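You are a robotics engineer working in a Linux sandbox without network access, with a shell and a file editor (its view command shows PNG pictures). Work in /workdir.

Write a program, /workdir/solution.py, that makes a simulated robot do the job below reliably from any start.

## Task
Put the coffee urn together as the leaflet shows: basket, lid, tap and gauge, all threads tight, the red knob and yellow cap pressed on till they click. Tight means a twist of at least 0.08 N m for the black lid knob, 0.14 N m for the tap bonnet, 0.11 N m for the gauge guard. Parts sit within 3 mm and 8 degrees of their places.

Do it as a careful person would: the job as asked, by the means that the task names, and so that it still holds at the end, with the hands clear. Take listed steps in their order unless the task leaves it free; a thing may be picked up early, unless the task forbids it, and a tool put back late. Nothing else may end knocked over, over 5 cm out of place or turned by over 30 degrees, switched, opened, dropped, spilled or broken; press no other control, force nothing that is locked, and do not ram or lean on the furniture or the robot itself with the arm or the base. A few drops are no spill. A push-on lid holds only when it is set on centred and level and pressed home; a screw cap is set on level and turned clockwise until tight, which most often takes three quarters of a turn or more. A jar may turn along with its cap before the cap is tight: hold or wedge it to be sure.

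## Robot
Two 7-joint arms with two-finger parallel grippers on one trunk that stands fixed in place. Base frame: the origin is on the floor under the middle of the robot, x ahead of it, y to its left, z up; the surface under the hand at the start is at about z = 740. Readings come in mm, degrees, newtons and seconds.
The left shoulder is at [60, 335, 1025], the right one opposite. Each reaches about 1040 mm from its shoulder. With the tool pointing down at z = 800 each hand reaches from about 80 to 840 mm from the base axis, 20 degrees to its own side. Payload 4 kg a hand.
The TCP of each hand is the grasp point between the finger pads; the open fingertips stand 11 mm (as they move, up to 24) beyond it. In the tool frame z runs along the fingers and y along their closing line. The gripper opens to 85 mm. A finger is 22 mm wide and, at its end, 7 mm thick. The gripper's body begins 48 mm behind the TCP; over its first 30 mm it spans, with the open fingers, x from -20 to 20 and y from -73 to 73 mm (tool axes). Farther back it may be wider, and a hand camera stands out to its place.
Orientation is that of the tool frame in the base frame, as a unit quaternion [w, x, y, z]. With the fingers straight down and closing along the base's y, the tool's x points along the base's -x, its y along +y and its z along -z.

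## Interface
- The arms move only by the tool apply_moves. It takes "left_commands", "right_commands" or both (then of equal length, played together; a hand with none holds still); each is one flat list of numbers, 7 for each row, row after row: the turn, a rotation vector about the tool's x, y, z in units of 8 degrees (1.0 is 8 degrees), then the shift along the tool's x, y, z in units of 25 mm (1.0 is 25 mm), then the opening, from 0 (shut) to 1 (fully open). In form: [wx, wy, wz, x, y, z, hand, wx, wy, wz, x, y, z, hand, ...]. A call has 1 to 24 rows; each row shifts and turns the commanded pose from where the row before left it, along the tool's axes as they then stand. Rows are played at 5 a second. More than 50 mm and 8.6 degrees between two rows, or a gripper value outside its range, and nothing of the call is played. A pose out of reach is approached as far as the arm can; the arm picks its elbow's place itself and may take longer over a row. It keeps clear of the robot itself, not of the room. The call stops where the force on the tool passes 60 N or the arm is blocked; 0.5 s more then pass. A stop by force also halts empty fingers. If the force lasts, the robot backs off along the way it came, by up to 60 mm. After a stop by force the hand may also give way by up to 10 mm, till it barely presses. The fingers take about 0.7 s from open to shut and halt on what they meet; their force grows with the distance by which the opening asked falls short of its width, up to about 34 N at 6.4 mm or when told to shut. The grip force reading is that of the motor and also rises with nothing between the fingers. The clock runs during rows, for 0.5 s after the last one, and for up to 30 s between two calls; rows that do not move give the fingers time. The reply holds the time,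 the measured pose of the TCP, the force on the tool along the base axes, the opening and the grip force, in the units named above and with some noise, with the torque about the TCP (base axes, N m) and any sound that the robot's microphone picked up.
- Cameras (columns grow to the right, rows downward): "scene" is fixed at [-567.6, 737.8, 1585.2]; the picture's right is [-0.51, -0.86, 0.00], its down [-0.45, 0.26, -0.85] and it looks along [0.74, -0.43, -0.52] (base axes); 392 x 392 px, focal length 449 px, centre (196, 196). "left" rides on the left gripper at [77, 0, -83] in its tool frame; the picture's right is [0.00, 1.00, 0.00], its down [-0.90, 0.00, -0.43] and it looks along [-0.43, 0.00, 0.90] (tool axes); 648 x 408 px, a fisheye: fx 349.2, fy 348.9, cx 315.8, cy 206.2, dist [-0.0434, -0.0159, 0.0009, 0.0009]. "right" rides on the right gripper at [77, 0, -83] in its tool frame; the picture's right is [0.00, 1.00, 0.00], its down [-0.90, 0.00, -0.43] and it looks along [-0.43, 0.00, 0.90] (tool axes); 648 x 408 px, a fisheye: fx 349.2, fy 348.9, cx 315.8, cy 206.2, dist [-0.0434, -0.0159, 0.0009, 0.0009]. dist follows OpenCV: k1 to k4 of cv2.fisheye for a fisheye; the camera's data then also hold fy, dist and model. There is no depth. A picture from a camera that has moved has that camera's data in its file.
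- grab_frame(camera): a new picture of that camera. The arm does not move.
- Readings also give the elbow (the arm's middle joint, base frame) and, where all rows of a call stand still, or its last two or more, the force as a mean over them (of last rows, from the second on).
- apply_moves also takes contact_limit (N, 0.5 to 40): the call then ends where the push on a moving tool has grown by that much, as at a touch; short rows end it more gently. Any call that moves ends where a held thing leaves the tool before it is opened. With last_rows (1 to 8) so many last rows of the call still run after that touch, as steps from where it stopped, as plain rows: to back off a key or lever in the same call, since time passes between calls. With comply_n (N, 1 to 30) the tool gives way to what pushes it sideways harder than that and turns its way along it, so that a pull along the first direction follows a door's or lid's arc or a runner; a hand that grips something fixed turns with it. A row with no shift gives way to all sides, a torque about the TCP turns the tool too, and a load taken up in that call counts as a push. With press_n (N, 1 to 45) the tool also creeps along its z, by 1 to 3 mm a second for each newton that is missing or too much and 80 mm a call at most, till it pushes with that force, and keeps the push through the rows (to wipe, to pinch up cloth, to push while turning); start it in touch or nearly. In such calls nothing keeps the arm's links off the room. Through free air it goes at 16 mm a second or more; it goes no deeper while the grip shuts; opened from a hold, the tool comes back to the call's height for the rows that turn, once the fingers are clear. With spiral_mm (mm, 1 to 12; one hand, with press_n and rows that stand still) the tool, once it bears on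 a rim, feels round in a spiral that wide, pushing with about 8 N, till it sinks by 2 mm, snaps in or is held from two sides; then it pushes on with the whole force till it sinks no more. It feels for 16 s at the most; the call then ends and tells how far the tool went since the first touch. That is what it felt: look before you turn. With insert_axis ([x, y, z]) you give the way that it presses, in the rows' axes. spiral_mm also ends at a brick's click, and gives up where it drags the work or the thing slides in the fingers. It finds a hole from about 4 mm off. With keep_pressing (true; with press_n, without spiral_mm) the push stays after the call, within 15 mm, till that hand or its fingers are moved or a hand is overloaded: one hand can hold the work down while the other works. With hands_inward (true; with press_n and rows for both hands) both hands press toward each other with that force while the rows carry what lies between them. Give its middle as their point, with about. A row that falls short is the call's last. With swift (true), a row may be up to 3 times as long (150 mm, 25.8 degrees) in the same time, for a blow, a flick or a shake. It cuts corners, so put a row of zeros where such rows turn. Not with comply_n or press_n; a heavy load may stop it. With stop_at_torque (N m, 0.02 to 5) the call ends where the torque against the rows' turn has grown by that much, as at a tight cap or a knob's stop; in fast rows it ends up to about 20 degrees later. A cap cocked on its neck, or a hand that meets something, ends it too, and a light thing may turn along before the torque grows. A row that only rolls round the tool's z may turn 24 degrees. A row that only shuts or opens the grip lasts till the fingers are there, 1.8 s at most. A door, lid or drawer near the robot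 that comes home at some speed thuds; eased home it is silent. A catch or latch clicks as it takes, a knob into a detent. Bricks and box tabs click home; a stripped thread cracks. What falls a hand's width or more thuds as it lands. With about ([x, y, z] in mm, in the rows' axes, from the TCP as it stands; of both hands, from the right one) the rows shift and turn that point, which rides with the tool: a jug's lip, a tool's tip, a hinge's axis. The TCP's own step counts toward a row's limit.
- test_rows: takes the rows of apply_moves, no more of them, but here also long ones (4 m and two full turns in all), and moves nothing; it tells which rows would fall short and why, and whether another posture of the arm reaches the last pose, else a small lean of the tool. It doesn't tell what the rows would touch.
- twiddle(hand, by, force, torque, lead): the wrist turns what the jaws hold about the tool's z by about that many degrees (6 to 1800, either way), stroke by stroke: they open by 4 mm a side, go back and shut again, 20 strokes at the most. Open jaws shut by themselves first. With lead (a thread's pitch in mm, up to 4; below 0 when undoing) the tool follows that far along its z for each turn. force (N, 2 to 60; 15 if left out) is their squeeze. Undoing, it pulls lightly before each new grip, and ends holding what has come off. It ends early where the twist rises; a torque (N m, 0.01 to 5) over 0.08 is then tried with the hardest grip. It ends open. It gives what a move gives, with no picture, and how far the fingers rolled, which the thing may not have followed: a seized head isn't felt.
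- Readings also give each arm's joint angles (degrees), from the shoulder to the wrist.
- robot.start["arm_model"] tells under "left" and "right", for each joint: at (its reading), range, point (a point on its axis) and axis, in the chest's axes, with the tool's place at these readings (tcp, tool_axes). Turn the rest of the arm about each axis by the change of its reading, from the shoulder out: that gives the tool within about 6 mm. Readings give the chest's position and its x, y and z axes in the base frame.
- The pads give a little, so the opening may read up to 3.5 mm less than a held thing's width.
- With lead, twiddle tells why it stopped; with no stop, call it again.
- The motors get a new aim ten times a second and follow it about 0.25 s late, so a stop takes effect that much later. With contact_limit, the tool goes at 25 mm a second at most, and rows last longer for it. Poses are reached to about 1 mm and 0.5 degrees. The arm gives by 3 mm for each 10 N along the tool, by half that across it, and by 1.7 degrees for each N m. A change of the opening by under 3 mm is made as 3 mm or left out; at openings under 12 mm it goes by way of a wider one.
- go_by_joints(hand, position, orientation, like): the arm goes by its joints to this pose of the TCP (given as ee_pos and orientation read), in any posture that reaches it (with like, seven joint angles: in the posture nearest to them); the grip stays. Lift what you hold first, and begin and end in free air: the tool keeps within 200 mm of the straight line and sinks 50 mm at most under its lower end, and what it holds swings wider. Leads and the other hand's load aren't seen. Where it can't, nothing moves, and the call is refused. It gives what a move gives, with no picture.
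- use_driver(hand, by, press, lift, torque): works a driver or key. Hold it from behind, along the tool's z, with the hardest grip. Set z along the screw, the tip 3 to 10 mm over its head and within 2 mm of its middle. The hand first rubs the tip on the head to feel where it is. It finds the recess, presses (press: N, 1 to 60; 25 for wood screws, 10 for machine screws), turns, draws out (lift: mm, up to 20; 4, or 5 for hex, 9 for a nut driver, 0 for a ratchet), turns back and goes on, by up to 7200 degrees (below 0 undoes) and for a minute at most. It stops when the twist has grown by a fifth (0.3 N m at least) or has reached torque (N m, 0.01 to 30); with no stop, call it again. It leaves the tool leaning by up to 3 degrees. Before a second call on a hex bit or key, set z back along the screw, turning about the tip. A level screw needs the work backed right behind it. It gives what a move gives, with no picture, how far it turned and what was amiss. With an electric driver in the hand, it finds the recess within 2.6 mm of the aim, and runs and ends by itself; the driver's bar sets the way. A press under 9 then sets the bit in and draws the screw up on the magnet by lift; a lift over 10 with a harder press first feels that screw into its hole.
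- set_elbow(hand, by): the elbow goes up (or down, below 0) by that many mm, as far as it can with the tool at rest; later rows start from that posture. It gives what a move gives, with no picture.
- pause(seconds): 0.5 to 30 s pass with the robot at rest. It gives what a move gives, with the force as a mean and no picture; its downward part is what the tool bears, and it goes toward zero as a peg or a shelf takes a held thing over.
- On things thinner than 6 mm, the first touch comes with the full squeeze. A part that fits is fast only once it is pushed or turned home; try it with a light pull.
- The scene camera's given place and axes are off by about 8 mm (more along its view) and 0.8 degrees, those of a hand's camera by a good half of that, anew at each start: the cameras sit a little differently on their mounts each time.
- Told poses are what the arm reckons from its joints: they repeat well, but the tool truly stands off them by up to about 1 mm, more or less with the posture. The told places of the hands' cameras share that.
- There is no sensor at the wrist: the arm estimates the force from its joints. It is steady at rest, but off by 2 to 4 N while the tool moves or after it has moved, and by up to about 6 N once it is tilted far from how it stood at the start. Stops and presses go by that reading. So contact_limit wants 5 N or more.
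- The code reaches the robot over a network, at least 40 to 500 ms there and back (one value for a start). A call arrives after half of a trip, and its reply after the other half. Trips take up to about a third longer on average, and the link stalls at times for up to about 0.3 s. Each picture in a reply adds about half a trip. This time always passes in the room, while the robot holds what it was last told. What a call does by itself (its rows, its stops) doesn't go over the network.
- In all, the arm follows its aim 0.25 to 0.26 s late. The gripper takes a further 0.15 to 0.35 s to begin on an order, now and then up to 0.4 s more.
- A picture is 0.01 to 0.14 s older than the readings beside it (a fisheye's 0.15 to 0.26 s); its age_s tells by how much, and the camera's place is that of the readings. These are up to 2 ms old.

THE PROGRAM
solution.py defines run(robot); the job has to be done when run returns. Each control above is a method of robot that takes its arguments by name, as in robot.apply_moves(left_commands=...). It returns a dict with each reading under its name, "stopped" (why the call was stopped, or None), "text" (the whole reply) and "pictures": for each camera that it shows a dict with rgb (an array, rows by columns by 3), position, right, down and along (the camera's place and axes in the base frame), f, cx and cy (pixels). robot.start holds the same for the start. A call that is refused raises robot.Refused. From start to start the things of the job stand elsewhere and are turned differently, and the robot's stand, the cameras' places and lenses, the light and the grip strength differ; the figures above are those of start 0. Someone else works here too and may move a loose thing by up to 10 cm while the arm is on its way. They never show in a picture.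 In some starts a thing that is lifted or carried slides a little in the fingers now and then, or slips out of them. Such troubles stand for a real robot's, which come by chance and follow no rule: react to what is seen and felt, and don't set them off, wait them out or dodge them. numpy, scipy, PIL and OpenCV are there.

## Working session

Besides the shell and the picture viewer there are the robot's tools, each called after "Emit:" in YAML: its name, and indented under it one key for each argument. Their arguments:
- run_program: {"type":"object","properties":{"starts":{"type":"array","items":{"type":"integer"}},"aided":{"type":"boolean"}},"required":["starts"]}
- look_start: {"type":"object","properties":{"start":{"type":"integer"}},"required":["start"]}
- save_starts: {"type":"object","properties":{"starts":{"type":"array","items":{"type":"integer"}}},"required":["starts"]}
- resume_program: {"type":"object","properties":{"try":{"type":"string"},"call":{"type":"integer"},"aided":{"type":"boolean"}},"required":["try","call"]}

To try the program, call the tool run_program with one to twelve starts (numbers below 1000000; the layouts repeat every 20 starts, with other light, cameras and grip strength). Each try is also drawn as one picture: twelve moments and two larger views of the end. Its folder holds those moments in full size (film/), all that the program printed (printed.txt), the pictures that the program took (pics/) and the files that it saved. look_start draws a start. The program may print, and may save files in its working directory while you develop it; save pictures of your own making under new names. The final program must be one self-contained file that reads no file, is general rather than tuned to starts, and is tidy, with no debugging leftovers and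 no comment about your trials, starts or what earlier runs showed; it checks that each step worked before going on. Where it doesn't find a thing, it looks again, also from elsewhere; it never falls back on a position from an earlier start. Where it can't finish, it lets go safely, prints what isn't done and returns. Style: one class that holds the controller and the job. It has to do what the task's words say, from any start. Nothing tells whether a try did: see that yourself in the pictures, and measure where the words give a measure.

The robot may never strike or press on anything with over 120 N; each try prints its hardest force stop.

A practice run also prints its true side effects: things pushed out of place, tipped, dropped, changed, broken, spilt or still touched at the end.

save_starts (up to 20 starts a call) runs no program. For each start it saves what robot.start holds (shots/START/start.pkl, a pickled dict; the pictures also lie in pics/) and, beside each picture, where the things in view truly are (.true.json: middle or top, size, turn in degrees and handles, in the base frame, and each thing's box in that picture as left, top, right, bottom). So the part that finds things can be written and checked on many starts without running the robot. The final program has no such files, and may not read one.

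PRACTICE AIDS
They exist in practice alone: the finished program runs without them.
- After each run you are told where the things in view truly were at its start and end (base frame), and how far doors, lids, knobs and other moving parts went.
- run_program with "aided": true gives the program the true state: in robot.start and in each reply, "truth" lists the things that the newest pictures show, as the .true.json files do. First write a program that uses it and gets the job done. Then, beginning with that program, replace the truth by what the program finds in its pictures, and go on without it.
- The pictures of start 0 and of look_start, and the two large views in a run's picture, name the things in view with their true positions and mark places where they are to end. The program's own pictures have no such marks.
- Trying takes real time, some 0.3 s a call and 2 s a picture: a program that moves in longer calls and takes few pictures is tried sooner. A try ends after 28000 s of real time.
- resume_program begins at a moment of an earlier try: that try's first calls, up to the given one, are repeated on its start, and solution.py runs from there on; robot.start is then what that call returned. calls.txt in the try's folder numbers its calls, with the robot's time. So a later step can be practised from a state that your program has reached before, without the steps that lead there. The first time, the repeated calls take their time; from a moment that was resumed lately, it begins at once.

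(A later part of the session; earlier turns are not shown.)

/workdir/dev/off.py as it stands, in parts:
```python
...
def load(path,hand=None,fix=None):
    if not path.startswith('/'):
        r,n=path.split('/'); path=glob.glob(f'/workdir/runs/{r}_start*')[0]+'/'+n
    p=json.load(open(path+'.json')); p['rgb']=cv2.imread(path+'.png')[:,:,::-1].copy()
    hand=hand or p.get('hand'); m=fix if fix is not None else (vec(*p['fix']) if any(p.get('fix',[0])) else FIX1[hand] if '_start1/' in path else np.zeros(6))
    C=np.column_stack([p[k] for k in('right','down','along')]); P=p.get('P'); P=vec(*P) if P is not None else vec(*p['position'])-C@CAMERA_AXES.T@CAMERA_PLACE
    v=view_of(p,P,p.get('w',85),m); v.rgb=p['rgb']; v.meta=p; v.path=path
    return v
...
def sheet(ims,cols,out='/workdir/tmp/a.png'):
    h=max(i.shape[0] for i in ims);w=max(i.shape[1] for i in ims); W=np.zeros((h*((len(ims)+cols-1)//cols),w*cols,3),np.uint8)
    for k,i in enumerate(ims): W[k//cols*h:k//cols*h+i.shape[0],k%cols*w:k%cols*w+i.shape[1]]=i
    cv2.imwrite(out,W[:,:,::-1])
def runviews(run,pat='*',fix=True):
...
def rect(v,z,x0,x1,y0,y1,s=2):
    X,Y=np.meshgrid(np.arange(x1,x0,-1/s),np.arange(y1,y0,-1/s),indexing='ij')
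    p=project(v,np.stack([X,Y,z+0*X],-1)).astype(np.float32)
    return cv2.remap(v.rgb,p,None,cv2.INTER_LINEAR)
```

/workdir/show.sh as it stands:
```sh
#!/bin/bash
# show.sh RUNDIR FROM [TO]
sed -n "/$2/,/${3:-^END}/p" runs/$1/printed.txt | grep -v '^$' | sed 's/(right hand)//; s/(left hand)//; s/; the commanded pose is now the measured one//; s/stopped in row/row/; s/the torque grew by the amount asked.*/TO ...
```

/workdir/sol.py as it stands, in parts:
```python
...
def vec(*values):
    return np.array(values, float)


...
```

```bash
cd /workdir; for s in 114 116; do echo "##### $s"; W=200 ./show.sh 037_start$s '^== gauge seal' '^== gauge tube' | head -24; done; echo; W=200 ./show.sh 037_start118 '^== gauge guard' | head -40
```

```text
##### 114
== gauge seal t=1072 call 539
 confirm [0.62]
 found 0.64 [ 302.22 -403.56 744.5 ] [0. 0. 1.] true [301.0, -404.0, 744.0] z[740.0, 749.0]
 grips [6, 192, 226, 236]
 hover gauge seal [ 302.36 -404.37 740. ] 0.54 [ 0.14 -0.81 0. ] -15.0 10
 down [ 0.87 -0.13 7.69] t=1087.8 r [ 306.6 -405.4 776.6] hd -14.8 F [1.8 0. 2.1] Tz 0.23 w 30.9 0.1 row 7 : TOUCH
gauge seal: something is in the fingers' way at the gauge seal; trying again
 confirm [0.58]
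 found 0.65 [ 302.13 -403.45 744.5 ] [0. 0. 1.] true [301.0, -404.0, 744.0] z[740.0, 749.0]
 grips [14, 192, 226, 236]
 hover gauge seal [ 302.62 -403.36 740. ] 0.60 [0.49 0.08 0. ] 30.0 10
 down [-0.64 -0.58 6.99] t=1107.1 r [ 305. -402.2 775.9] hd 29.7 F [1.3 0.8 1.7] Tz 0.16 w 31.3 0.0 row 7 : TOUCH
gauge seal: something is in the fingers' way at the gauge seal; trying again
 confirm [0.51]
 found 0.65 [ 302.13 -403.75 744.5 ] [0. 0. 1.] true [301.0, -404.0, 744.0] z[740.0, 749.0]
 grips [15, 192, 235, 236]
 hover gauge seal [ 301.71 -404.63 740. ] 0.74 [-0.42 -0.88 0. ] -60.0 10
 down [ 1.04 -0.05 4.99] t=1126.9 r [ 304.5 -407.7 773.9] hd -60.0 F [2.2 0.1 1. ] Tz 0.19 w 31.3 0.1 row 7 : TOUCH
gauge seal: something is in the fingers' way at the gauge seal; trying again
 confirm [0.45]
 found 0.64 [ 302.05 -403.3 744.5 ] [0. 0. 1.] true [301.0, -404.0, 744.0] z[740.0, 749.0]
 grips [20, 197, 238, 252]
 hover gauge seal [ 302.24 -404.07 740. ] 0.54 [ 0.2 -0.77 0. ] -15.0 10
 down [0.09 1.08 7.89] t=1146.7 r [ 305.7 -403.9 776.8] hd -15.2 F [1.5 0.3 4. ] Tz 0.19 w 31.3 0.4 row 7 : TOUCH
##### 116
== gauge seal t=885 call 522
 confirm [0.64]
 found 0.65 [ 522.23 -419.72 749.5 ] [0. 0. 1.] true [521.0, -421.0, 749.0] z[745.0, 754.0]
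 grips [8, 14, 24, 176]
 hover gauge seal [ 521.48 -421.51 745. ] 0.78 [-0.75 -1.79 0. ] -105.0 10
 down [1.43 0.38 2.79] t=898.7 r [ 522. -424.5 776.7] hd -104.8 F [-0.9 -1.9 1.3] Tz 0.2 w 30.8 0.1 
 shut t=900.9 r [ 523. -425.3 777.6] hd -104.7 F [ 0.2 -1.8 2.6] Tz 0.16 w 8.4 0.5 
gauge seal: the gauge seal is not between the fingers; trying again
 confirm [0.56]
 found 0.64 [ 524.94 -419.95 749.5 ] [0. 0. 1.] true [524.0, -421.0, 749.0] z[745.0, 754.0]
 grips [16, 23, 24, 192]
 hover gauge seal [ 524.75 -421.49 745. ] 0.78 [-0.18 -1.54 0. ] -60.0 10
 down [-0.4 -0.89 1.99] t=921.2 r [ 526.1 -425.4 775.9] hd -60.2 F [0.9 3.1 0.7] Tz 0.18 w 29.3 0.3 
 shut t=923.3 r [ 526. -426.7 777.3] hd -60.3 F [-0.7 1. 4.2] Tz 0.16 w 8.4 0.9 
gauge seal: the gauge seal is not between the fingers; trying again
 confirm [0.5]
 found 0.63 [ 523.68 -420.94 749.5 ] [0. 0. 1.] true [523.0, -422.0, 749.0] z[745.0, 754.0]
 grips [18, 22, 22, 190]
 hover gauge seal [ 523.49 -420.97 745. ] 0.84 [-0.19 -0.03 0. ] 30.0 10
 down [0.49 0.32 2.79] t=942.9 r [ 527. -418.9 776.7] hd 29.9 F [-1.1 -0.3 1.8] Tz 0.12 w 31.2 0.3 
 shut t=945.2 r [ 527.2 -419. 776.8] hd 29.9 F [-0.7 0.8 4.2] Tz 0.12 w 8.8 0.0 
gauge seal: the gauge seal is not between the fingers; trying again
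 confirm [0.48]
 found 0.66 [ 523.43 -420.94 749.5 ] [0. 0. 1.] true [523.0, -422.0, 749.0] z[745.0, 754.0]

== gauge guard t=1212 call 571
 confirm [0.77]
 found 0.60 [ 611.08 -475.26 752.85] [ 0.96 0.27 -0.03] true [612.0, -475.0, 753.0] tilt 92 z[735.0, 771.0]
 grips [517, 91, 52, 175, 1, 193, 6, 17, 70]
 hover gauge guard [ 548.28 -493.09 755.13] 0.61 [ 0.25 -0.25 0. ] 15.578371069793832 0
 down [-0.28 -0.35 0.98] t=1234.9 r [ 636.4 -469.3 766.4] hd 15.5 F [2.9 2. 2. ] Tz 0.03 w 36.0 0.1 
 shut t=1238.1 r [ 636.5 -469.2 766.8] hd 15.5 F [2.7 2. 2.2] Tz 0.03 w 20.7 30.1 
 lifted t=1239.8 r [ 636.6 -468.6 791.7] hd 15.5 F [ 2.1 2.2 -1.4] Tz 0.03 w 20.7 29.8 
 held [-91.23 -0. 11.63] 20.7
 TRUE INHAND gauge guard [ 0.62 -0.02 0.53] tilt 70 t 1245.1
 grip gauge guard 0.48 0.48 [0. 0. 0.] 0.0
 set down 8.671571493038527 [ 740.93 -390.79 760.07] [-0.01 1. -0.03] 90.81 [ 0. -0. 0.]
 confirm [0.7]
 found 0.53 [ 743.71 -325.13 752.85] [-0.02 1. -0.03] true [745.0, -325.0, 752.0] tilt 92 z[731.0, 774.0]
 grips [151, 7, 4, 3, 3, 8, 7, 4, 5]
 hover gauge guard [ 746.81 -389.65 755.13] 0.61 [1.63 0.92 0. ] 91.2864471108893 25.0
 down [0.08 0.04 0.57] t=1289.2 r [ 744. -290.6 768.4] hd 91.5 F [2.5 2.5 1.3] Tz -0.12 w 37.6 0.0 
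 shut t=1292.4 r [ 744.2 -290.5 768.9] hd 91.5 F [2.8 2.2 1.7] Tz -0.15 w 19.6 29.7 
 lifted t=1294.2 r [ 744.5 -290.7 793.6] hd 91.5 F [ 3.5 2.8 -3. ] Tz -0.4 w 19.6 29.6 
 held [-83.89 0. 54.38] 19.6
 STOP row 7 : the held thing left the tool 1296.3 w 38.1 0.0
 HEARD thud t 1296.3
gauge guard: the right arm was stopped on its way (row 7 : the held thing left the tool); trying again
 TRUE MOVED gauge guard [ 745. -325. 752.] -> [725.0, -242.0, 752.0] tilt 92 z[731.0, 774.0] t 1310.3
 confirm [0.62]
 confirm [0.62]
 found 0.48 [ 724.8 -242.11 752.85] [-0.1 0.99 -0.03] true [725.0, -242.0, 752.0] tilt 92 z[731.0, 774.0]
 grips [164, 15, 13, 12, 13, 19, 16, 12, 13]
 hover gauge guard [ 732.79 -305.92 755.13] 0.70 [1.54 1.33 0. ] 95.65961938170268 25.0
 down [-0.2 -0.63 9.17] t=1334.5 r [ 721.7 -208.1 777. ] hd 95.5 F [2.8 2.5 1.1] Tz -0.37 w 35.2 0.6 row 7 : TOUCH
gauge guard: something is in the fingers' way at the gauge guard; trying again
 confirm [0.57, 0.13]
 found 0.49 [ 724.63 -242.14 752.85] [-0.1 0.99 -0.03] true [725.0, -242.0, 752.0] tilt 92 z[731.0, 774.0]
 grips [180, 27, 27, 27, 27, 32, 31, 26, 27]
 hover gauge guard [ 732.53 -305.93 755.13] 0.61 [1.43 1.35 0. ] 95.67092905216128 25.0
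 down [0.64 0.42 9.17] t=1362.2 r [ 725.3 -233.5 777. ] hd 95.6 F [2.5 2.6 0.3] Tz -0.37 w 36.4 0.1 row 7 : TOUCH
gauge guard: something is in the fingers' way at the gauge guard; trying again
 confirm [0.55, 0.14]
 found 0.52 [ 724.85 -242.41 752.85] [-0.1 0.99 -0.03] true [725.0, -242.0, 752.0] tilt 92 z[731.0, 774.0]
 grips [195, 46, 42, 42, 42, 48, 45, 41, 43]
```

```bash
cd /workdir; PYTHONPATH=dev:$PYTHONPATH python3 - <<'E'
from off import *
ims=[]
def g(s,pat,k=0):
    f=sorted(glob.glob(f'runs/037_start{s}/*{pat}.png'))[k]
    im=cv2.imread(f)[:,:,::-1].copy(); cv2.putText(im,f[9:],(3,14),0,.45,(255,255,0),1,cv2.LINE_AA); ims.append(im)
g(114,'find_gauge_seal',1); g(114,'hover_gauge_seal',0)
g(116,'find_gauge_seal',1); g(116,'hover_gauge_seal',0)
g(118,'find_gauge_guard',-3); g(118,'hover_gauge_guard',2)
g(112,'find_gauge_cap',1); g(112,'hover_gauge_cap',0)
sheet(ims,2)
E
W=200 ./show.sh 037_start112 '^== gauge cap' | grep -E 'found|hover|down|shut|grips' | head -36
```

```text
 found 0.76 [ 314.31 -455.98 749.5 ] [0. 0. 1.] true [314.0, -455.0, 750.0] z[740.0, 759.0]
 grips [16, 162, 208, 223]
 hover gauge cap [ 313.93 -455.03 740. ] 0.61 [-0.39 0.95 0. ] -15.0 0.0
 down [ 0.37 -0.27 3.8 ] t=1333.2 r [ 314.3 -455.3 774.5] hd -15.2 F [-0.3 0.6 0.8] Tz -0.17 w 40.8 0.1 row 7 : TOUCH
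 found 0.76 [ 314.06 -455.83 749.5 ] [0. 0. 1.] true [314.0, -455.0, 750.0] z[740.0, 759.0]
 grips [31, 162, 208, 223]
 hover gauge cap [ 314.21 -455.25 740. ] 0.67 [0.15 0.58 0. ] -15.0 0.0
 down [0.49 0.05 3.8 ] t=1352.7 r [ 314.7 -455.2 774.5] hd -15.1 F [1. 0.1 3.2] Tz 0.21 w 40.8 0.2 row 7 : TOUCH
 found 0.76 [ 314.04 -455.66 749.5 ] [0. 0. 1.] true [314.0, -455.0, 750.0] z[740.0, 759.0]
 grips [46, 162, 208, 223]
 hover gauge cap [ 314.1 -455.25 740. ] 0.67 [0.06 0.41 0. ] -15.0 0.0
 down [ 0.4 -0.05 3.7 ] t=1372.0 r [ 314.5 -455.3 774.4] hd -15.3 F [-1.6 -0.1 10.1] Tz -0.06 w 40.8 0.6 row 7 : TOUCH
 found 0.77 [ 314.11 -455.68 749.5 ] [0. 0. 1.] true [314.0, -455.0, 750.0] z[740.0, 759.0]
 grips [61, 162, 208, 223]
 hover gauge cap [ 314.06 -455.18 740. ] 0.66 [-0.05 0.5 0. ] -15.0 0.0
 down [ 0.14 -0.22 3.6 ] t=1391.1 r [ 314.2 -455.4 774.3] hd -14.8 F [-0.8 -0.6 2.7] Tz -0.09 w 41.1 0.0 row 7 : TOUCH
 found 0.77 [ 314.12 -455.65 749.5 ] [0. 0. 1.] true [314.0, -455.0, 750.0] z[740.0, 759.0]
 grips [76, 162, 208, 223]
 hover gauge cap [ 314.16 -455.07 740. ] 0.62 [0.04 0.58 0. ] -15.0 0.0
 down [ 0.14 -0.23 3.7 ] t=1410.8 r [ 314.3 -455.3 774.4] hd -14.9 F [ 0.5 -0.3 1.4] Tz -0.25 w 41.1 0.3 row 7 : TOUCH
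 found 0.78 [ 313.94 -455.68 749.5 ] [0. 0. 1.] true [314.0, -455.0, 750.0] z[740.0, 759.0]
 grips [91, 162, 208, 223]
 hover gauge cap [ 314.25 -455. 740. ] 0.65 [0.31 0.68 0. ] -15.0 0.0
 down [ 0.05 -0.5 3.6 ] t=1430.0 r [ 314.3 -455.5 774.3] hd -15.1 F [ 0. -0.2 3.1] Tz -0.03 w 41.1 0.0 row 7 : TOUCH
 found 0.78 [ 314.14 -455.75 749.5 ] [0. 0. 1.] true [314.0, -455.0, 750.0] z[740.0, 759.0]
 grips [106, 162, 208, 223]
 hover gauge cap [ 314.18 -455.33 740. ] 0.67 [0.04 0.41 0. ] -15.0 0.0
 down [1.12 0.23 3.9 ] t=1449.5 r [ 315.3 -455.1 774.6] hd -14.9 F [ 0.3 -0.2 2.5] Tz -0.07 w 40.8 0.0 row 7 : TOUCH
 found 0.76 [ 314.15 -455.95 749.5 ] [0. 0. 1.] true [314.0, -455.0, 750.0] z[740.0, 759.0]
 grips [107, 162, 208, 223]
 hover gauge cap [ 314.22 -455.51 740. ] 0.74 [0.08 0.44 0. ] 30.0 0.0
 down [0.38 0.31 0.3 ] t=1557.6 r [ 314.6 -455.2 771. ] hd 29.9 F [ 0.5 -0.6 1.5] Tz 0.07 w 41.7 0.0 
 shut t=1560.8 r [ 314.2 -455.7 771.3] hd 30.0 F [-1.7 0.3 1.3] Tz -0.02 w 24.5 36.8 
```

View /workdir/tmp/a.png

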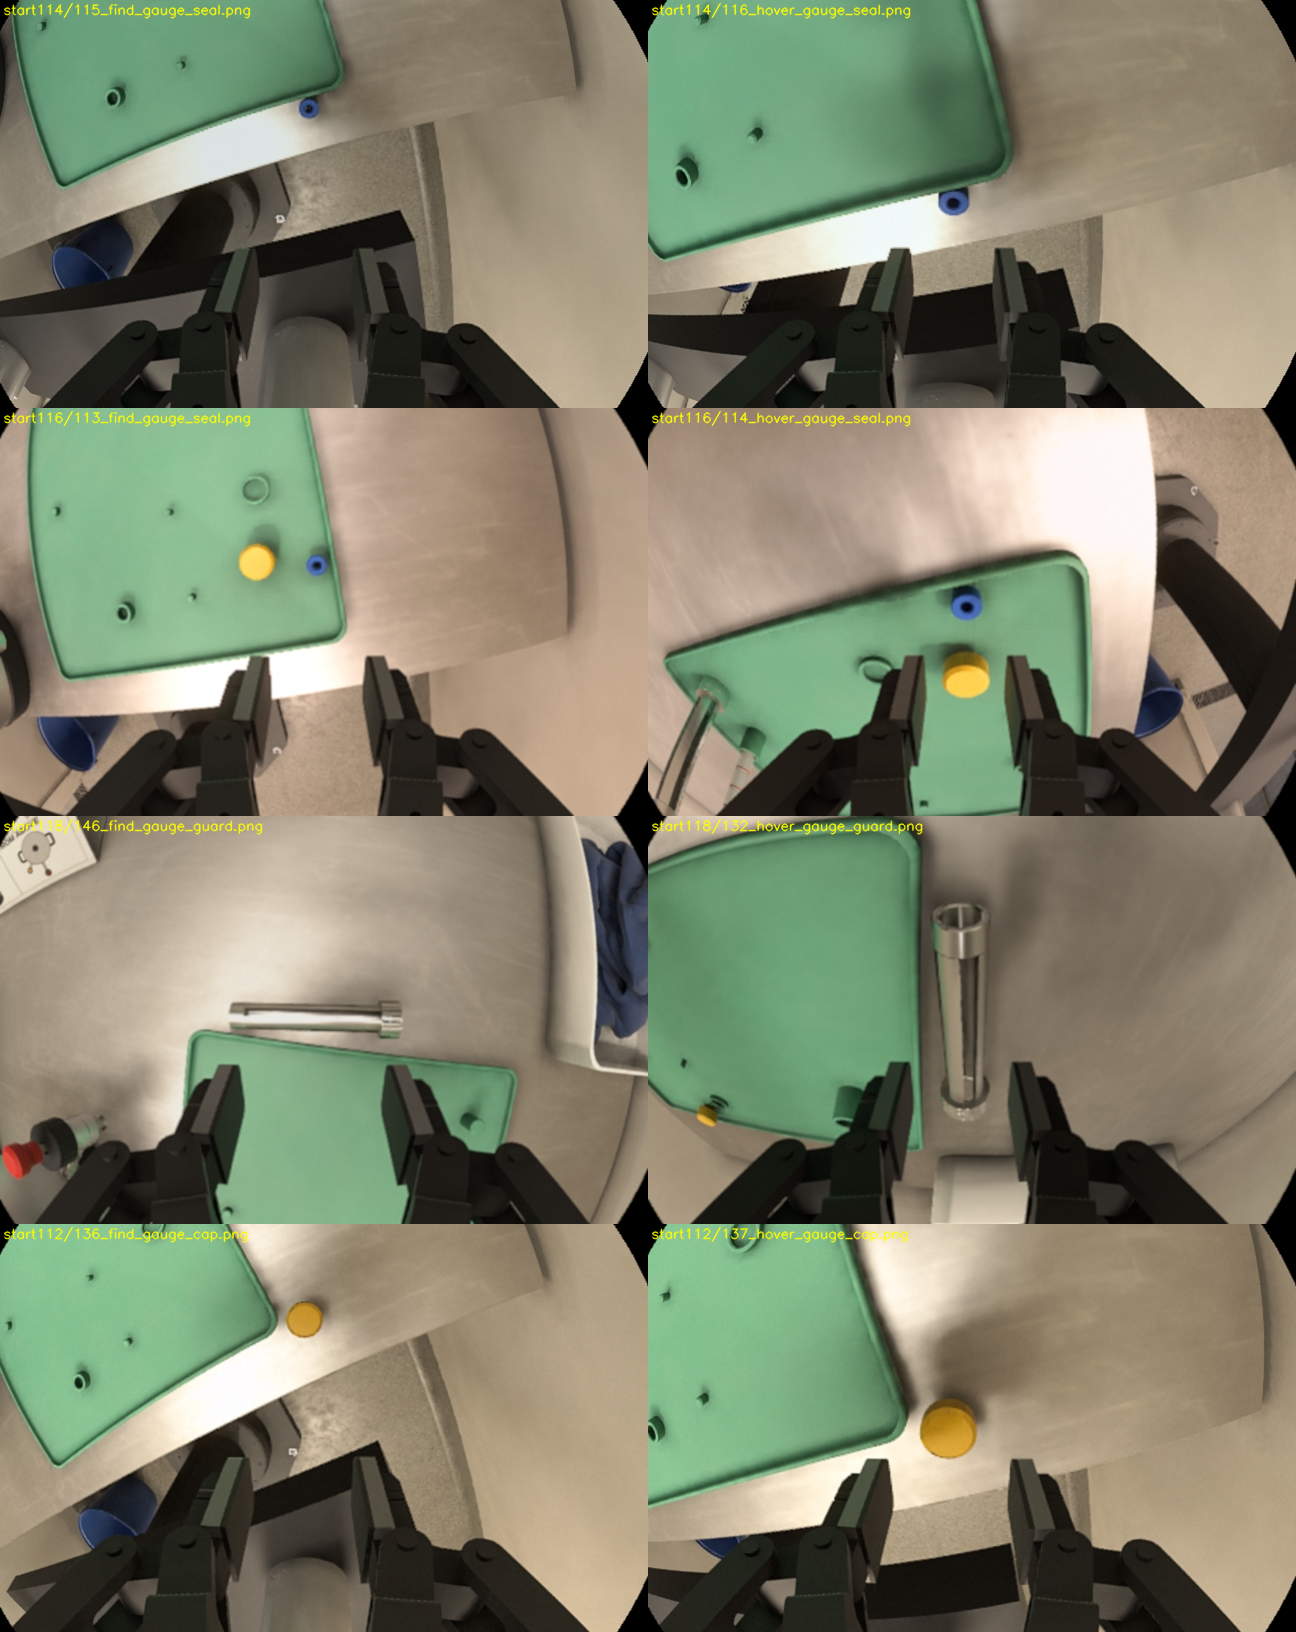

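```bash
cd /workdir; ls runs/032_start82 | grep -v '^[0-9]' | head -30; ls tmp | head -40; for s in 82 84 85 87 89 91 92 93 97 98; do echo "# $s"; W=150 ./show.sh 032_start$s '^== gauge seal' '^== gauge tube' | grep -E 'held|lower' | head -5; done; python3 - <<'E'
import json,glob
t=json.load(open(sorted(glob.glob('/workdir/runs/037_start103/*find_gauge_seal.json'))[1]))['truth']
for x in t: print(x)
E
```

```text
calls.txt
ck_00.ck
ck_01.ck
ck_02.ck
ck_03.ck
ck_04.ck
ck_05.ck
ck_06.ck
ck_07.ck
ck_08.ck
ck_09.ck
ck_10.ck
ck_11.ck
ck_12.ck
ck_13.ck
ck_14.ck
ck_15.ck
film
film.png
pics
printed.txt
solution.py
S.pkl
a.png
b.png
c.png
e.py
lefts.png
rights.png
scenes.png
src_035
src_037
t.py
# 82
 held [ 0.75 -0. 28.89] 12.9
 lower gauge seal [ 0.47 -0.2 0.6 ] t=960.1 r [517. -71.8 855.7] hd -79.5 F [-0.2 0.2 5. ] Tz 0.15 w 12.9 12.1 
# 84
 held [ 0.47 -0. 27.92] 11.6
 lower gauge seal [ 0.89 -0.08 0.98] t=893.9 r [523.8 -97.3 855.1] hd -76.1 F [-3.4 0.8 1.6] Tz -0.07 w 11.6 12.7 row 4 : TOUCH
# 85
 held [ 1.35 -0. 27.68] 12.0
 lower gauge seal [-0.15 -0.53 1.21] t=909.2 r [ 524.1 -170.4 855.2] hd -76.1 F [ 2. -1.9 0.2] Tz 0.18 w 11.2 18.0 row 4 : TOUCH
# 87
 held [ 0.89 -0. 29.41] 12.5
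 lower gauge seal [ 0.76 0.03 -0.8 ] t=906.9 r [517.8 -71. 854.8] hd -79.5 F [-1.4 -0.8 4.8] Tz -0.19 w 12.5 11.5 
# 89
 held [ 2.04 -0. 28.19] 12.0
 lower gauge seal [-0.08 -0.4 1.1 ] t=942.4 r [ 529. -149.5 855.7] hd -76.2 F [-1.1 0.7 -1.5] Tz 0.08 w 11.2 15.8 row 4 : TOUCH
# 91
 held [ 1.4 0. 28.39] 12.9
 lower gauge seal [ 0.55 -0.11 2.31] t=1062.5 r [527. -52.8 857. ] hd -77.4 F [0.5 1.9 1.5] Tz -0.14 w 12.6 11.4 row 4 : TOUCH
 lower gauge seal [ 0.26 -0.29 2.5 ] t=1065.2 r [526.7 -52.9 857.2] hd -77.5 F [-1.5 2.4 7.9] Tz -0.12 w 12.6 11.4 
 lower gauge seal [ 0.14 -0.24 2.5 ] t=1068.4 r [526.7 -52.8 857.2] hd -77.6 F [-0.3 2.9 0.3] Tz -0.13 w 12.6 11.1 row 3 : TOUCH
 lower gauge seal [ 0.27 -0.36 2.49] t=1071.6 r [526.7 -52.9 857.2] hd -77.4 F [-0.1 2.1 0.4] Tz -0.12 w 12.6 11.9 row 3 : TOUCH
# 92
 held [ 1.72 0. 28.34] 12.0
 lower gauge seal [ 0.92 -0.01 0.4 ] t=935.2 r [ 525.1 -120.7 855.1] hd -76.8 F [-0.9 0.5 2. ] Tz -0.33 w 12.0 10.2 row 4 : TOUCH
# 93
 held [ 0.72 0. 28.91] 12.3
 lower gauge seal [ 0.95 -0.18 -0.12] t=1114.1 r [ 528.1 -120. 855. ] hd -75.0 F [ 0.2 -1.8 0.3] Tz -0.04 w 12.3 15.2 row 4 : TOUCH
# 97
 held [ 0.73 -0. 28.3 ] 12.5
 lower gauge seal [ 0.04 -0.1 0.37] t=923.3 r [ 525. -147.9 854.9] hd -76.3 F [-3. -1. 1.] Tz -0.03 w 11.5 11.7 row 4 : TOUCH
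# 98
 held [-0.63 -0. 29.22] 12.9
 lower gauge seal [0.42 0.64 1.78] t=983.5 r [ 518.2 -124.3 857. ] hd -79.7 F [-1.1 1.6 0.9] Tz 0.02 w 12.9 9.7 row 4 : TOUCH
{'name': 'coffee urn body', 'centre': [528.0, 31.0, 847.0], 'size': [217.0, 227.0, 215.0], 'yaw': 60.0, 'tilt': 0, 'foot_top_z': [740.0, 955.0]}
{'name': 'pump tube', 'centre': [497.0, 48.0, 868.0], 'size': [50.0, 50.0, 165.0], 'yaw': -128.0, 'tilt': 0, 'foot_top_z': [786.0, 951.0]}
{'name': 'coffee basket', 'centre': [497.0, 48.0, 911.0], 'size': [120.0, 120.0, 48.0], 'yaw': -122.0, 'tilt': 0, 'foot_top_z': [887.0, 935.0]}
{'name': 'mesh filter', 'centre': [497.0, 48.0, 901.0], 'size': [108.0, 108.0, 22.0], 'yaw': -130.0, 'tilt': 0, 'foot_top_z': [890.0, 912.0]}
{'name': 'water spreader', 'centre': [497.0, 48.0, 943.0], 'size': [122.0, 122.0, 16.0], 'yaw': -48.0, 'tilt': 0, 'foot_top_z': [935.0, 951.0]}
{'name': 'urn lid', 'centre': [497.0, 49.0, 967.0], 'size': [156.0, 156.0, 43.0], 'yaw': -124.0, 'tilt': 0, 'foot_top_z': [946.0, 989.0]}
{'name': 'seat cup', 'centre': [614.0, -19.0, 821.0], 'size': [19.0, 19.0, 18.0], 'yaw': -92.0, 'tilt': 0, 'foot_top_z': [812.0, 830.0]}
{'name': 'tap stem', 'centre': [614.0, -19.0, 849.0], 'size': [18.0, 18.0, 62.0], 'yaw': -120.0, 'tilt': 0, 'foot_top_z': [818.0, 880.0]}
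{'name': 'narrow tap spring', 'centre': [615.0, -18.0, 843.0], 'size': [14.0, 14.0, 20.0], 'yaw': 129.0, 'tilt': 0, 'foot_top_z': [833.0, 853.0]}
{'name': 'gauge seal', 'centre': [500.0, -395.0, 749.0], 'size': [15.0, 15.0, 9.0], 'yaw': 59.0, 'tilt': 0, 'foot_top_z': [745.0, 754.0]}
{'name': 'gauge tube', 'centre': [690.0, -330.0, 807.0], 'size': [14.0, 14.0, 124.0], 'yaw': -90.0, 'tilt': 0, 'foot_top_z': [745.0, 869.0]}
{'name': 'black lid knob', 'centre': [497.0, 49.0, 991.0], 'size': [34.0, 34.0, 28.0], 'yaw': 32.0, 'tilt': 0, 'foot_top_z': [977.0, 1005.0]}
{'name': 'tap bonnet', 'centre': [614.0, -19.0, 847.0], 'size': [36.0, 36.0, 23.0], 'yaw': -154.0, 'tilt': 0, 'foot_top_z': [835.0, 858.0]}
{'name': 'red tap knob', 'centre': [614.0, -19.0, 883.0], 'size': [22.0, 22.0, 31.0], 'yaw': -105.0, 'tilt': 0, 'foot_top_z': [868.0, 899.0]}
{'name': 'gauge guard', 'centre': [690.0, -390.0, 810.0], 'size': [30.0, 30.0, 131.0], 'yaw': -90.0, 'tilt': 0, 'foot_top_z': [745.0, 876.0]}
{'name': 'gauge cap', 'centre': [417.0, -496.0, 750.0], 'size': [25.0, 25.0, 19.0], 'yaw': 70.0, 'tilt': 0, 'foot_top_z': [740.0, 759.0]}
```

```bash
cd /workdir; grep -n 'Step(SEAL' runs/03[02]_start{60,82}/solution.py runs/037_start103/solution.py 2>/dev/null; diff <(sed -n '/def insert/,/def foot_held/p' runs/032_start82/solution.py) <(sed -n '/def insert/,/def foot_held/p' runs/037_start103/solution.py); for s in 106 108 115 118 119; do echo $s; grep -n 'lower gauge seal' runs/037_start$s/printed.txt | head -3 | cut -c1-80; python3 -c "
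import json,glob
for f in sorted(glob.glob('runs/037_start$s/*aim_gauge_seal.json')): p=json.load(open(f)); print(f,p['call'],p['t'])"; done; sed -n '600,612p' runs/037_start106/calls.txt | cut -c1-150
```

```text
runs/030_start60/solution.py:211:    Step(SEAL, "right", 14.5, 4.5, SOCKET, SOCKET, 826.5, 812, squeeze=5.5, pitch=10),
runs/032_start82/solution.py:215:    Step(SEAL, "right", 14.5, 4.5, SOCKET, SOCKET, 826.5, 812, 0.15, squeeze=5.5, pitch=10),
runs/037_start103/solution.py:215:    Step(SEAL, "right", 14.5, 5.2, SOCKET, SOCKET, 826, 812, 0.15, 1.7, squeeze=5.5, pitch=10),
19c19
<                 if self.foot_held(hand)[2] < end[2] + (step.slack if count else 2.2):
---
>                 if self.foot_held(hand)[2] < end[2] + (step.slack if count else min(step.slack, 2.2)):
106
294:   lower gauge seal [ 1.09 -0.2   2.32] t=1074.6 r [ 525.1 -139.4  858.3] hd
295:   lower gauge seal [-1.1   0.15  3.08] t=1077.1 r [ 522.8 -138.8  859.1] hd
296:   lower gauge seal [ 0.78 -0.95  0.79] t=1079.5 r [ 524.6 -140.   856.8] hd
runs/037_start106/124_aim_gauge_seal.json 598 1070.4
runs/037_start106/125_aim_gauge_seal.json 609 1083.9
108
260:   lower gauge seal [ 0.29 -0.36  3.02] t=926.5 r [ 528.  -164.   857.6] hd 
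261:   lower gauge seal [-0.05 -1.35  1.  ] t=929.0 r [ 527.6 -164.8  855.6] hd 
runs/037_start108/115_aim_gauge_seal.json 540 922.5
runs/037_start108/116_aim_gauge_seal.json 549 933.3
115
293:   lower gauge seal [-0.12  0.04  2.7 ] t=1064.7 r [ 524.1 -144.   857.8] hd
294:   lower gauge seal [ 0.47 -0.85  0.4 ] t=1067.2 r [ 524.6 -144.9  855.5] hd
runs/037_start115/127_aim_gauge_seal.json 579 1060.5
runs/037_start115/128_aim_gauge_seal.json 588 1071.9
118
256:   lower gauge seal [ 0.71 -0.12  1.42] t=1122.8 r [ 522.1 -121.8  855.7] hd
runs/037_start118/112_aim_gauge_seal.json 514 1117.2
runs/037_start118/113_aim_gauge_seal.json 521 1128.1
119
271:   lower gauge seal [ 0.22 -0.02  2.29] t=1106.9 r [530.2 -93.9 858.1] hd -7
272:   lower gauge seal [ 0.29 -0.03  2.11] t=1109.6 r [530.5 -94.  857.9] hd -7
273:   lower gauge seal [1.59 0.07 1.61] t=1112.2 r [531.8 -93.9 857.4] hd -74.3
runs/037_start119/118_aim_gauge_seal.json 552 1101.9
runs/037_start119/119_aim_gauge_seal.json 563 1117.6
runs/037_start119/121_aim_gauge_seal.json 575 1134.6
runs/037_start119/122_aim_gauge_seal.json 586 1150.4
600 1072.9 s apply_moves
601 1074.6 s apply_moves
602 1075.6 s apply_moves
603 1077.1 s apply_moves
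604 1078.2 s apply_moves
605 1079.5 s apply_moves
606 1081.4 s apply_moves
607 1082.2 s apply_moves
608 1083.9 s apply_moves
609 1084.0 s grab_frame
610 1088.4 s apply_moves
611 1088.5 s grab_frame
612 1090.6 s apply_moves
```

```bash
cd /workdir; PYTHONPATH=dev:$PYTHONPATH python3 - <<'E'
from off import *
ims=[]
for s,pat,c in ((114,'*find_gauge_seal',(302,-404)),(116,'*find_gauge_seal',(521,-421)),(112,'*find_gauge_cap',(314,-455))):
    vs=runviews(f'037_start{s}',pat)[:2]+runviews(f'037_start{s}',pat.replace('find','hover'))[:1]
    for v in vs:
        im=rect(v,752,c[0]-40,c[0]+40,c[1]-40,c[1]+40,5)
        for k in range(0,400,50):
            im[k,::4]=255; im[::4,k]=255
        cv2.putText(im,f'{s} eye {np.round(v.eye-vec(*c,752))}',(3,14),0,.45,(255,255,0),1,cv2.LINE_AA)
        ims.append(im)
sheet(ims,3)
E
```

```text
(no output)
```

View /workdir/tmp/a.png

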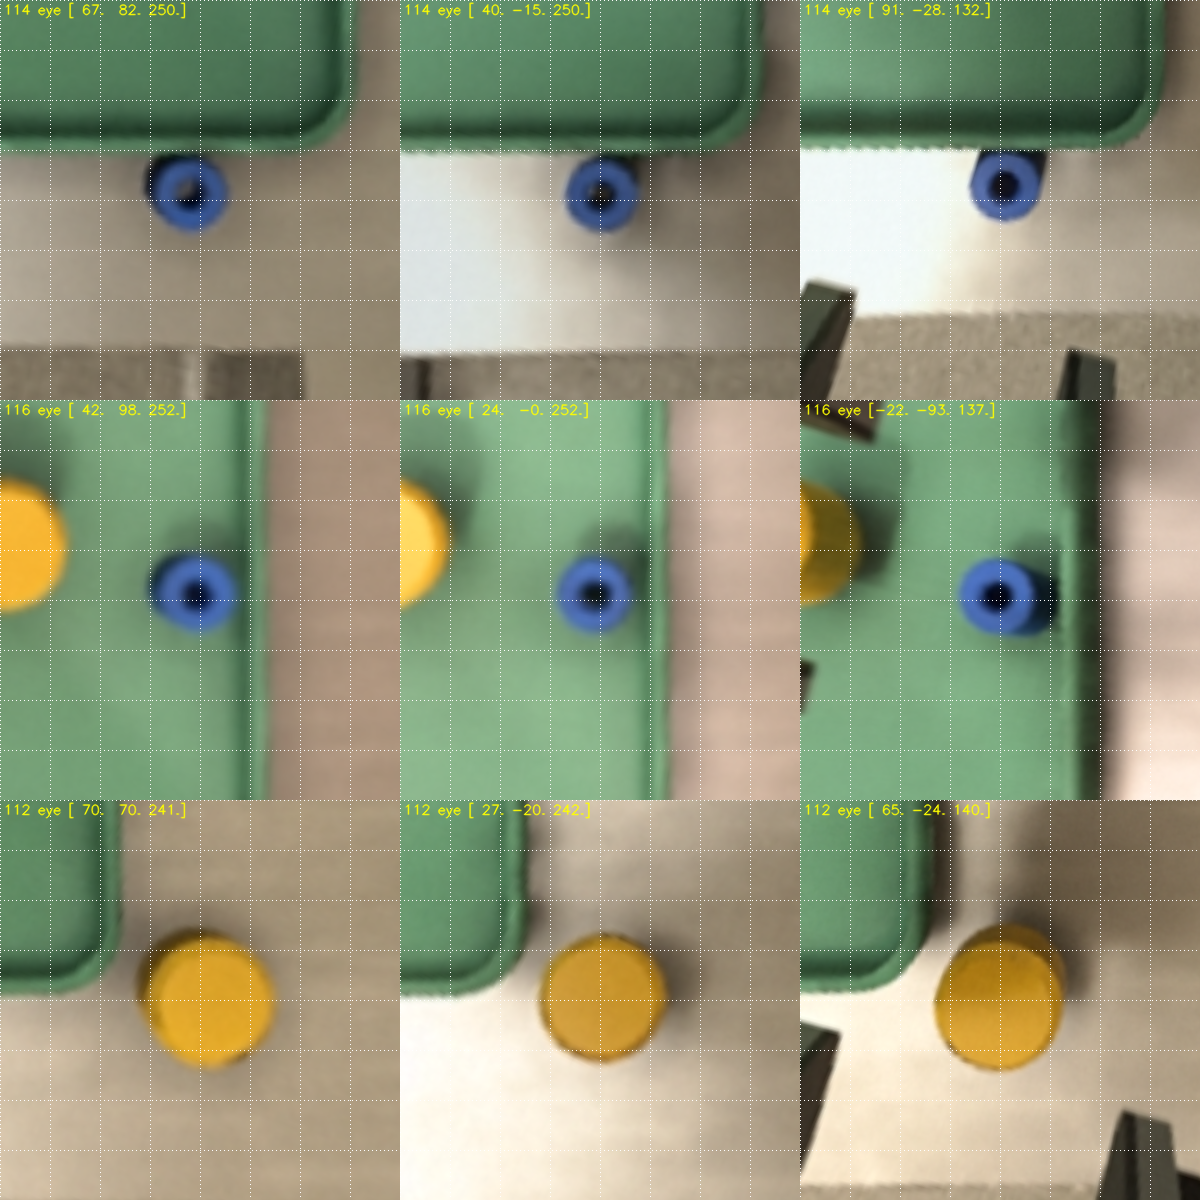

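```bash
cd /workdir; W=190 ./show.sh 037_start103 '^== gauge tube' | head -48; echo ======; W=190 ./show.sh 037_start110 '^== urn lid' | head -24; echo =====; W=190 ./show.sh 037_start109 '^== urn lid' '^== black' | head -30
```

```text
== gauge tube t=874 call 504
 confirm [0.6]
 found 0.76 [ 690.54 -329.65 807. ] [0. 0. 1.] true [690.0, -330.0, 807.0] z[745.0, 869.0]
 grips [2, 1, 2, 4]
 hover gauge tube [ 690.31 -329.4 745. ] 0.50 [-0.22 0.25 0. ] 45.0 0.0
 down [-0.11 0.1 -0.09] t=886.8 r [ 690.2 -329.3 864. ] hd 44.9 F [ 0.1 -1.3 -0.2] Tz 0.11 w 28.3 0.1 
 shut t=889.7 r [ 690.2 -329.5 864. ] hd 44.9 F [ 0. -1.4 -0.1] Tz 0.11 w 13.7 24.4 
 lifted t=890.9 r [ 690. -329.7 887.9] hd 44.9 F [ 0.7 -0.8 -0.8] Tz 0.0 w 13.7 25.0 
 held [ -0.52 0. 119. ] 13.7
 grip gauge tube 0.48 0.48 [ 0. 0. -0.] 0.0
 aim gauge tube gauge socket 0.71 [525.27 -65.07 799. ] [-0.33 -0.01 0. ]
 true guide - inhand [525.0, -64.0, 947.0] z[885.0, 1009.0]
 lower gauge tube [-0.34 -0.5 -0.5 ] t=900.5 r [524.2 -66. 939.5] hd -76.8 F [-0.1 0.2 2. ] Tz 0.29 w 13.7 24.5 
 seat gauge tube 0.75 0.28 [-0.56 0.32 22. ] True
 SEATED gauge tube [524.0, -65.0, 883.0] z[821.0, 945.0] want 821
== gauge guard t=904 call 525
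 confirm [0.58]
 found 0.67 [ 690.49 -389.65 810.5 ] [0. 0. 1.] true [690.0, -390.0, 810.0] z[745.0, 876.0]
 grips [0, 0, 1, 2]
 hover gauge guard [ 690.86 -389.94 745. ] 0.65 [ 0.38 -0.3 0. ] 0.0 0.0
 down [ 0.14 0.84 -0.62] t=917.8 r [ 691. -389.1 883.3] hd 0.0 F [-0.1 -1.7 0.2] Tz 0.26 w 36.5 0.0 
 shut t=920.2 r [ 691.1 -389.1 883.6] hd 0.0 F [ 0. -1.5 0.5] Tz 0.26 w 20.9 41.1 
 lifted t=921.4 r [ 690.8 -389.3 907.1] hd 0.0 F [ 0.6 -0.7 -3.7] Tz 0.0 w 20.9 40.4 
 held [ -0.97 0. 138.3 ] 20.9
 grip gauge guard 0.48 0.48 [0. 0. 0.] 0.0
 aim gauge guard gauge tube 0.44 [523.76 -63.47 821. ] [-1.51 1.59 22. ]
 true guide [524.0, -65.0, 883.0] z[821.0, 945.0] inhand [521.0, -54.0, 1066.0] tilt 1 z[1000.0, 1131.0]
 lower gauge guard [ 1.16 0.27 45.8 ] t=933.7 r [ 524.7 -63.8 1011.1] hd -76.9 F [ 0.4 -1.6 1.1] Tz 0.2 w 20.9 40.9 row 23 : TOUCH
 lower gauge guard [-0.35 -0.01 45. ] t=936.0 r [ 523.1 -63.3 1010.3] hd -77.4 F [ 1. -1.1 -2.1] Tz 0.13 w 20.9 40.4 row 3 : TOUCH
 lower gauge guard [ 1.42 0.01 44.8 ] t=938.5 r [ 524.7 -63.5 1010.1] hd -76.9 F [ 0.7 -2.1 -0.8] Tz 0.1 w 20.9 40.7 row 4 : TOUCH
 lower gauge guard [-0.92 1.58 44.7 ] t=940.9 r [ 523.4 -62.4 1010. ] hd -76.9 F [ 0.8 -0.9 -0.1] Tz 0.19 w 20.9 40.8 row 4 : TOUCH
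 lower gauge guard [-1.67 0.67 44.6 ] t=943.2 r [ 522.7 -63.7 1009.9] hd -76.9 F [-0.4 -0.9 0.5] Tz 0.19 w 20.9 40.5 row 3 : TOUCH
 lower gauge guard [ 0.4 -2.42 44. ] t=945.5 r [ 523.2 -65.2 1009.3] hd -76.9 F [ 1.2 -1.1 -0.9] Tz 0.16 w 20.9 40.8 row 4 : TOUCH
 TRUE MOVED gauge tube [524. -65. 883.] -> [522.0, -55.0, 1012.0] z[950.0, 1074.0] t 949.5
 TRUE INHAND gauge guard [-0.95 0.33 -1.34] tilt 0 t 949.5
 grip gauge guard 0.43 0.41 [0. 0. 0.] 0.0
 aim gauge guard gauge tube 0.14 [532.21 -60.98 821. ] [ 6.94 4.08 22. ]
 TRUE MOVED gauge tube [ 522. -55. 1012.] -> [524.0, -62.0, 1037.0] z[975.0, 1099.0] t 951.2
 grip gauge guard 0.42 0.4 [0. 0. 0.] 0.0
 aim gauge guard gauge tube 0.12 [532.64 -63.19 821. ] [ 7.37 1.88 22. ]
gauge guard: the gauge tube is not where it was; trying again
 HEARD thud t 952.7
 TRUE MOVED gauge tube [ 524. -62. 1037.] -> [524.0, -66.0, 883.0] z[821.0, 945.0] t 961.8
 rim [494.55 51.15 946. ] 0.25
 sides -30.0 [(np.float64(0.19), np.float64(-27.5)), (np.float64(-0.07), np.float64(155.5))]
 true urn (array([497.69, 48.5 , 847. ]), -30.0)
 grip gauge guard 0.38 0.36 [0. 0. 0.] 0.0
 aim gauge guard gauge tube 0.19 [524.98 -66.1 821. ] [-0.57 -5.47 22. ]
======
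== urn lid t=430 call 265
 aim urn lid urn's rim 0.81 [497.25 -34.02 952. ] [ 0.43 -0.69 212. ]
 confirm [0.71]
 found 0.76 [693.95 310.85 766.5 ] [0. 0. 1.] true [693.0, 311.0, 766.0] z[745.0, 788.0]
 grips [0, 0, 0, 0]
 hover urn lid [693.63 310.96 745. ] 0.78 [-0.32 0.11 0. ] 0.0 0.0
 down [ 0.77 -0.36 -0.75] t=445.1 l [694.4 310.6 792. ] hd -0.2 F [-0.4 -2.5 0. ] Tz 0.04 w 40.4 0.1 
 shut t=447.5 l [694.5 310.7 792.3] hd -0.2 F [ 0. -2.3 0.3] Tz 0.07 w 23.7 35.5 
 lifted t=448.6 l [694.6 310. 815.8] hd -0.2 F [ 0.5 -1.1 -0.9] Tz -0.26 w 23.7 35.9 
 held [-0.78 -0. 47. ] 23.7
 STOP row 18 : the held thing left the tool 453.1 w 0.0 36.0
 HEARD thud t 453.1
urn lid: the left arm was stopped on its way (row 18 : the held thing left the tool); trying again
 HEARD thud t 454.0
 TRUE MOVED urn lid [693. 311. 766.] -> [136.0, 235.0, 27.0] tilt 152 z[-34.0, 88.0] t 461.6
 aim urn lid urn's rim 0.82 [497.01 -33.87 952. ] [ -0.24 0.15 212. ]
 confirm []
 confirm []
 survey urn lid [0.06, 0.06, 0.05, 0.05]
 SURVEY MISS urn lid [396, 483, 671, 746]
 confirm []
 confirm []
 confirm []
 confirm []
=====
== urn lid t=435 call 259
 aim urn lid urn's rim 0.81 [506.34 -25.54 952. ] [ 0.15 0.24 212. ]
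 confirm [0.75, 0.12]
 found 0.77 [592.33 323.71 766.5 ] [0. 0. 1.] true [592.0, 324.0, 766.0] z[745.0, 788.0]
 grips [0, 0, 0, 2]
 hover urn lid [592.01 323.92 745. ] 0.83 [-0.32 0.21 0. ] 0.0 0.0
 down [-0.01 0.18 0.05] t=450.8 l [592. 324.1 792.8] hd -0.2 F [ 1. -0.3 0.2] Tz 0.1 w 40.3 0.0 
 shut t=453.2 l [592.1 324.1 793. ] hd -0.2 F [ 1. -0.3 0.6] Tz 0.18 w 24.1 39.0 
 lifted t=454.5 l [592.6 324.1 816.7] hd -0.2 F [-1.3 1.5 -3.1] Tz 0.06 w 24.1 39.5 
 held [ 0.01 0. 47.8 ] 24.1
 STOP row 7 : the held thing left the tool 456.6 w 0.0 36.1
 HEARD thud t 456.6
urn lid: the left arm was stopped on its way (row 7 : the held thing left the tool); trying again
 TRUE MOVED urn lid [592. 324. 766.] -> [598.0, 325.0, 766.0] z[745.0, 788.0] t 466.7
 aim urn lid urn's rim 0.82 [506.36 -25.27 952. ] [ 0.01 0.27 212. ]
 confirm [0.73]
 found 0.75 [597.42 324.32 766.5 ] [0. 0. 1.] true [598.0, 325.0, 766.0] z[745.0, 788.0]
 grips [0, 0, 0, 0]
 hover urn lid [597.44 325.34 745. ] 0.80 [0.02 1.02 0. ] 0.0 0.0
 down [-0.14 -0.24 -0.65] t=477.1 l [597.3 325.1 792.1] hd 0.3 F [-0.1 1.2 -1.6] Tz 0.1 w 40.3 0.0 
 shut t=479.3 l [597.5 325.1 792.3] hd 0.3 F [ 0.7 1.3 -0.7] Tz 0.05 w 24.1 38.8 
 lifted t=480.5 l [597.4 325.2 815.9] hd 0.3 F [-0.3 0.7 -3.3] Tz 0.12 w 24.1 38.7 
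 held [ 0.24 -0. 47.1 ] 24.1
 grip urn lid 0.52 0.52 [0. 0. 0.] 0.0
 aim urn lid urn's rim 0.41 [506.8 -25.69 952. ] [ 0.44 -0.42 212. ]
 true guide - inhand [437.0, 31.0, 1031.0] z[1009.0, 1053.0]
 lower urn lid [ 0.72 -0.21 0.1 ] t=489.8 l [506.8 -25.3 993.2] hd -38.9 F [ 0.2 -0.1 -1.2] Tz 0.2 w 24.1 38.8 row 6 : TOUCH
 seat urn lid 0.58 0.42 [ 0.61 0.64 206. ] True
 SEATED urn lid [507.0, -26.0, 967.0] z[946.0, 989.0] want 946
== black lid knob t=498 call 304
```

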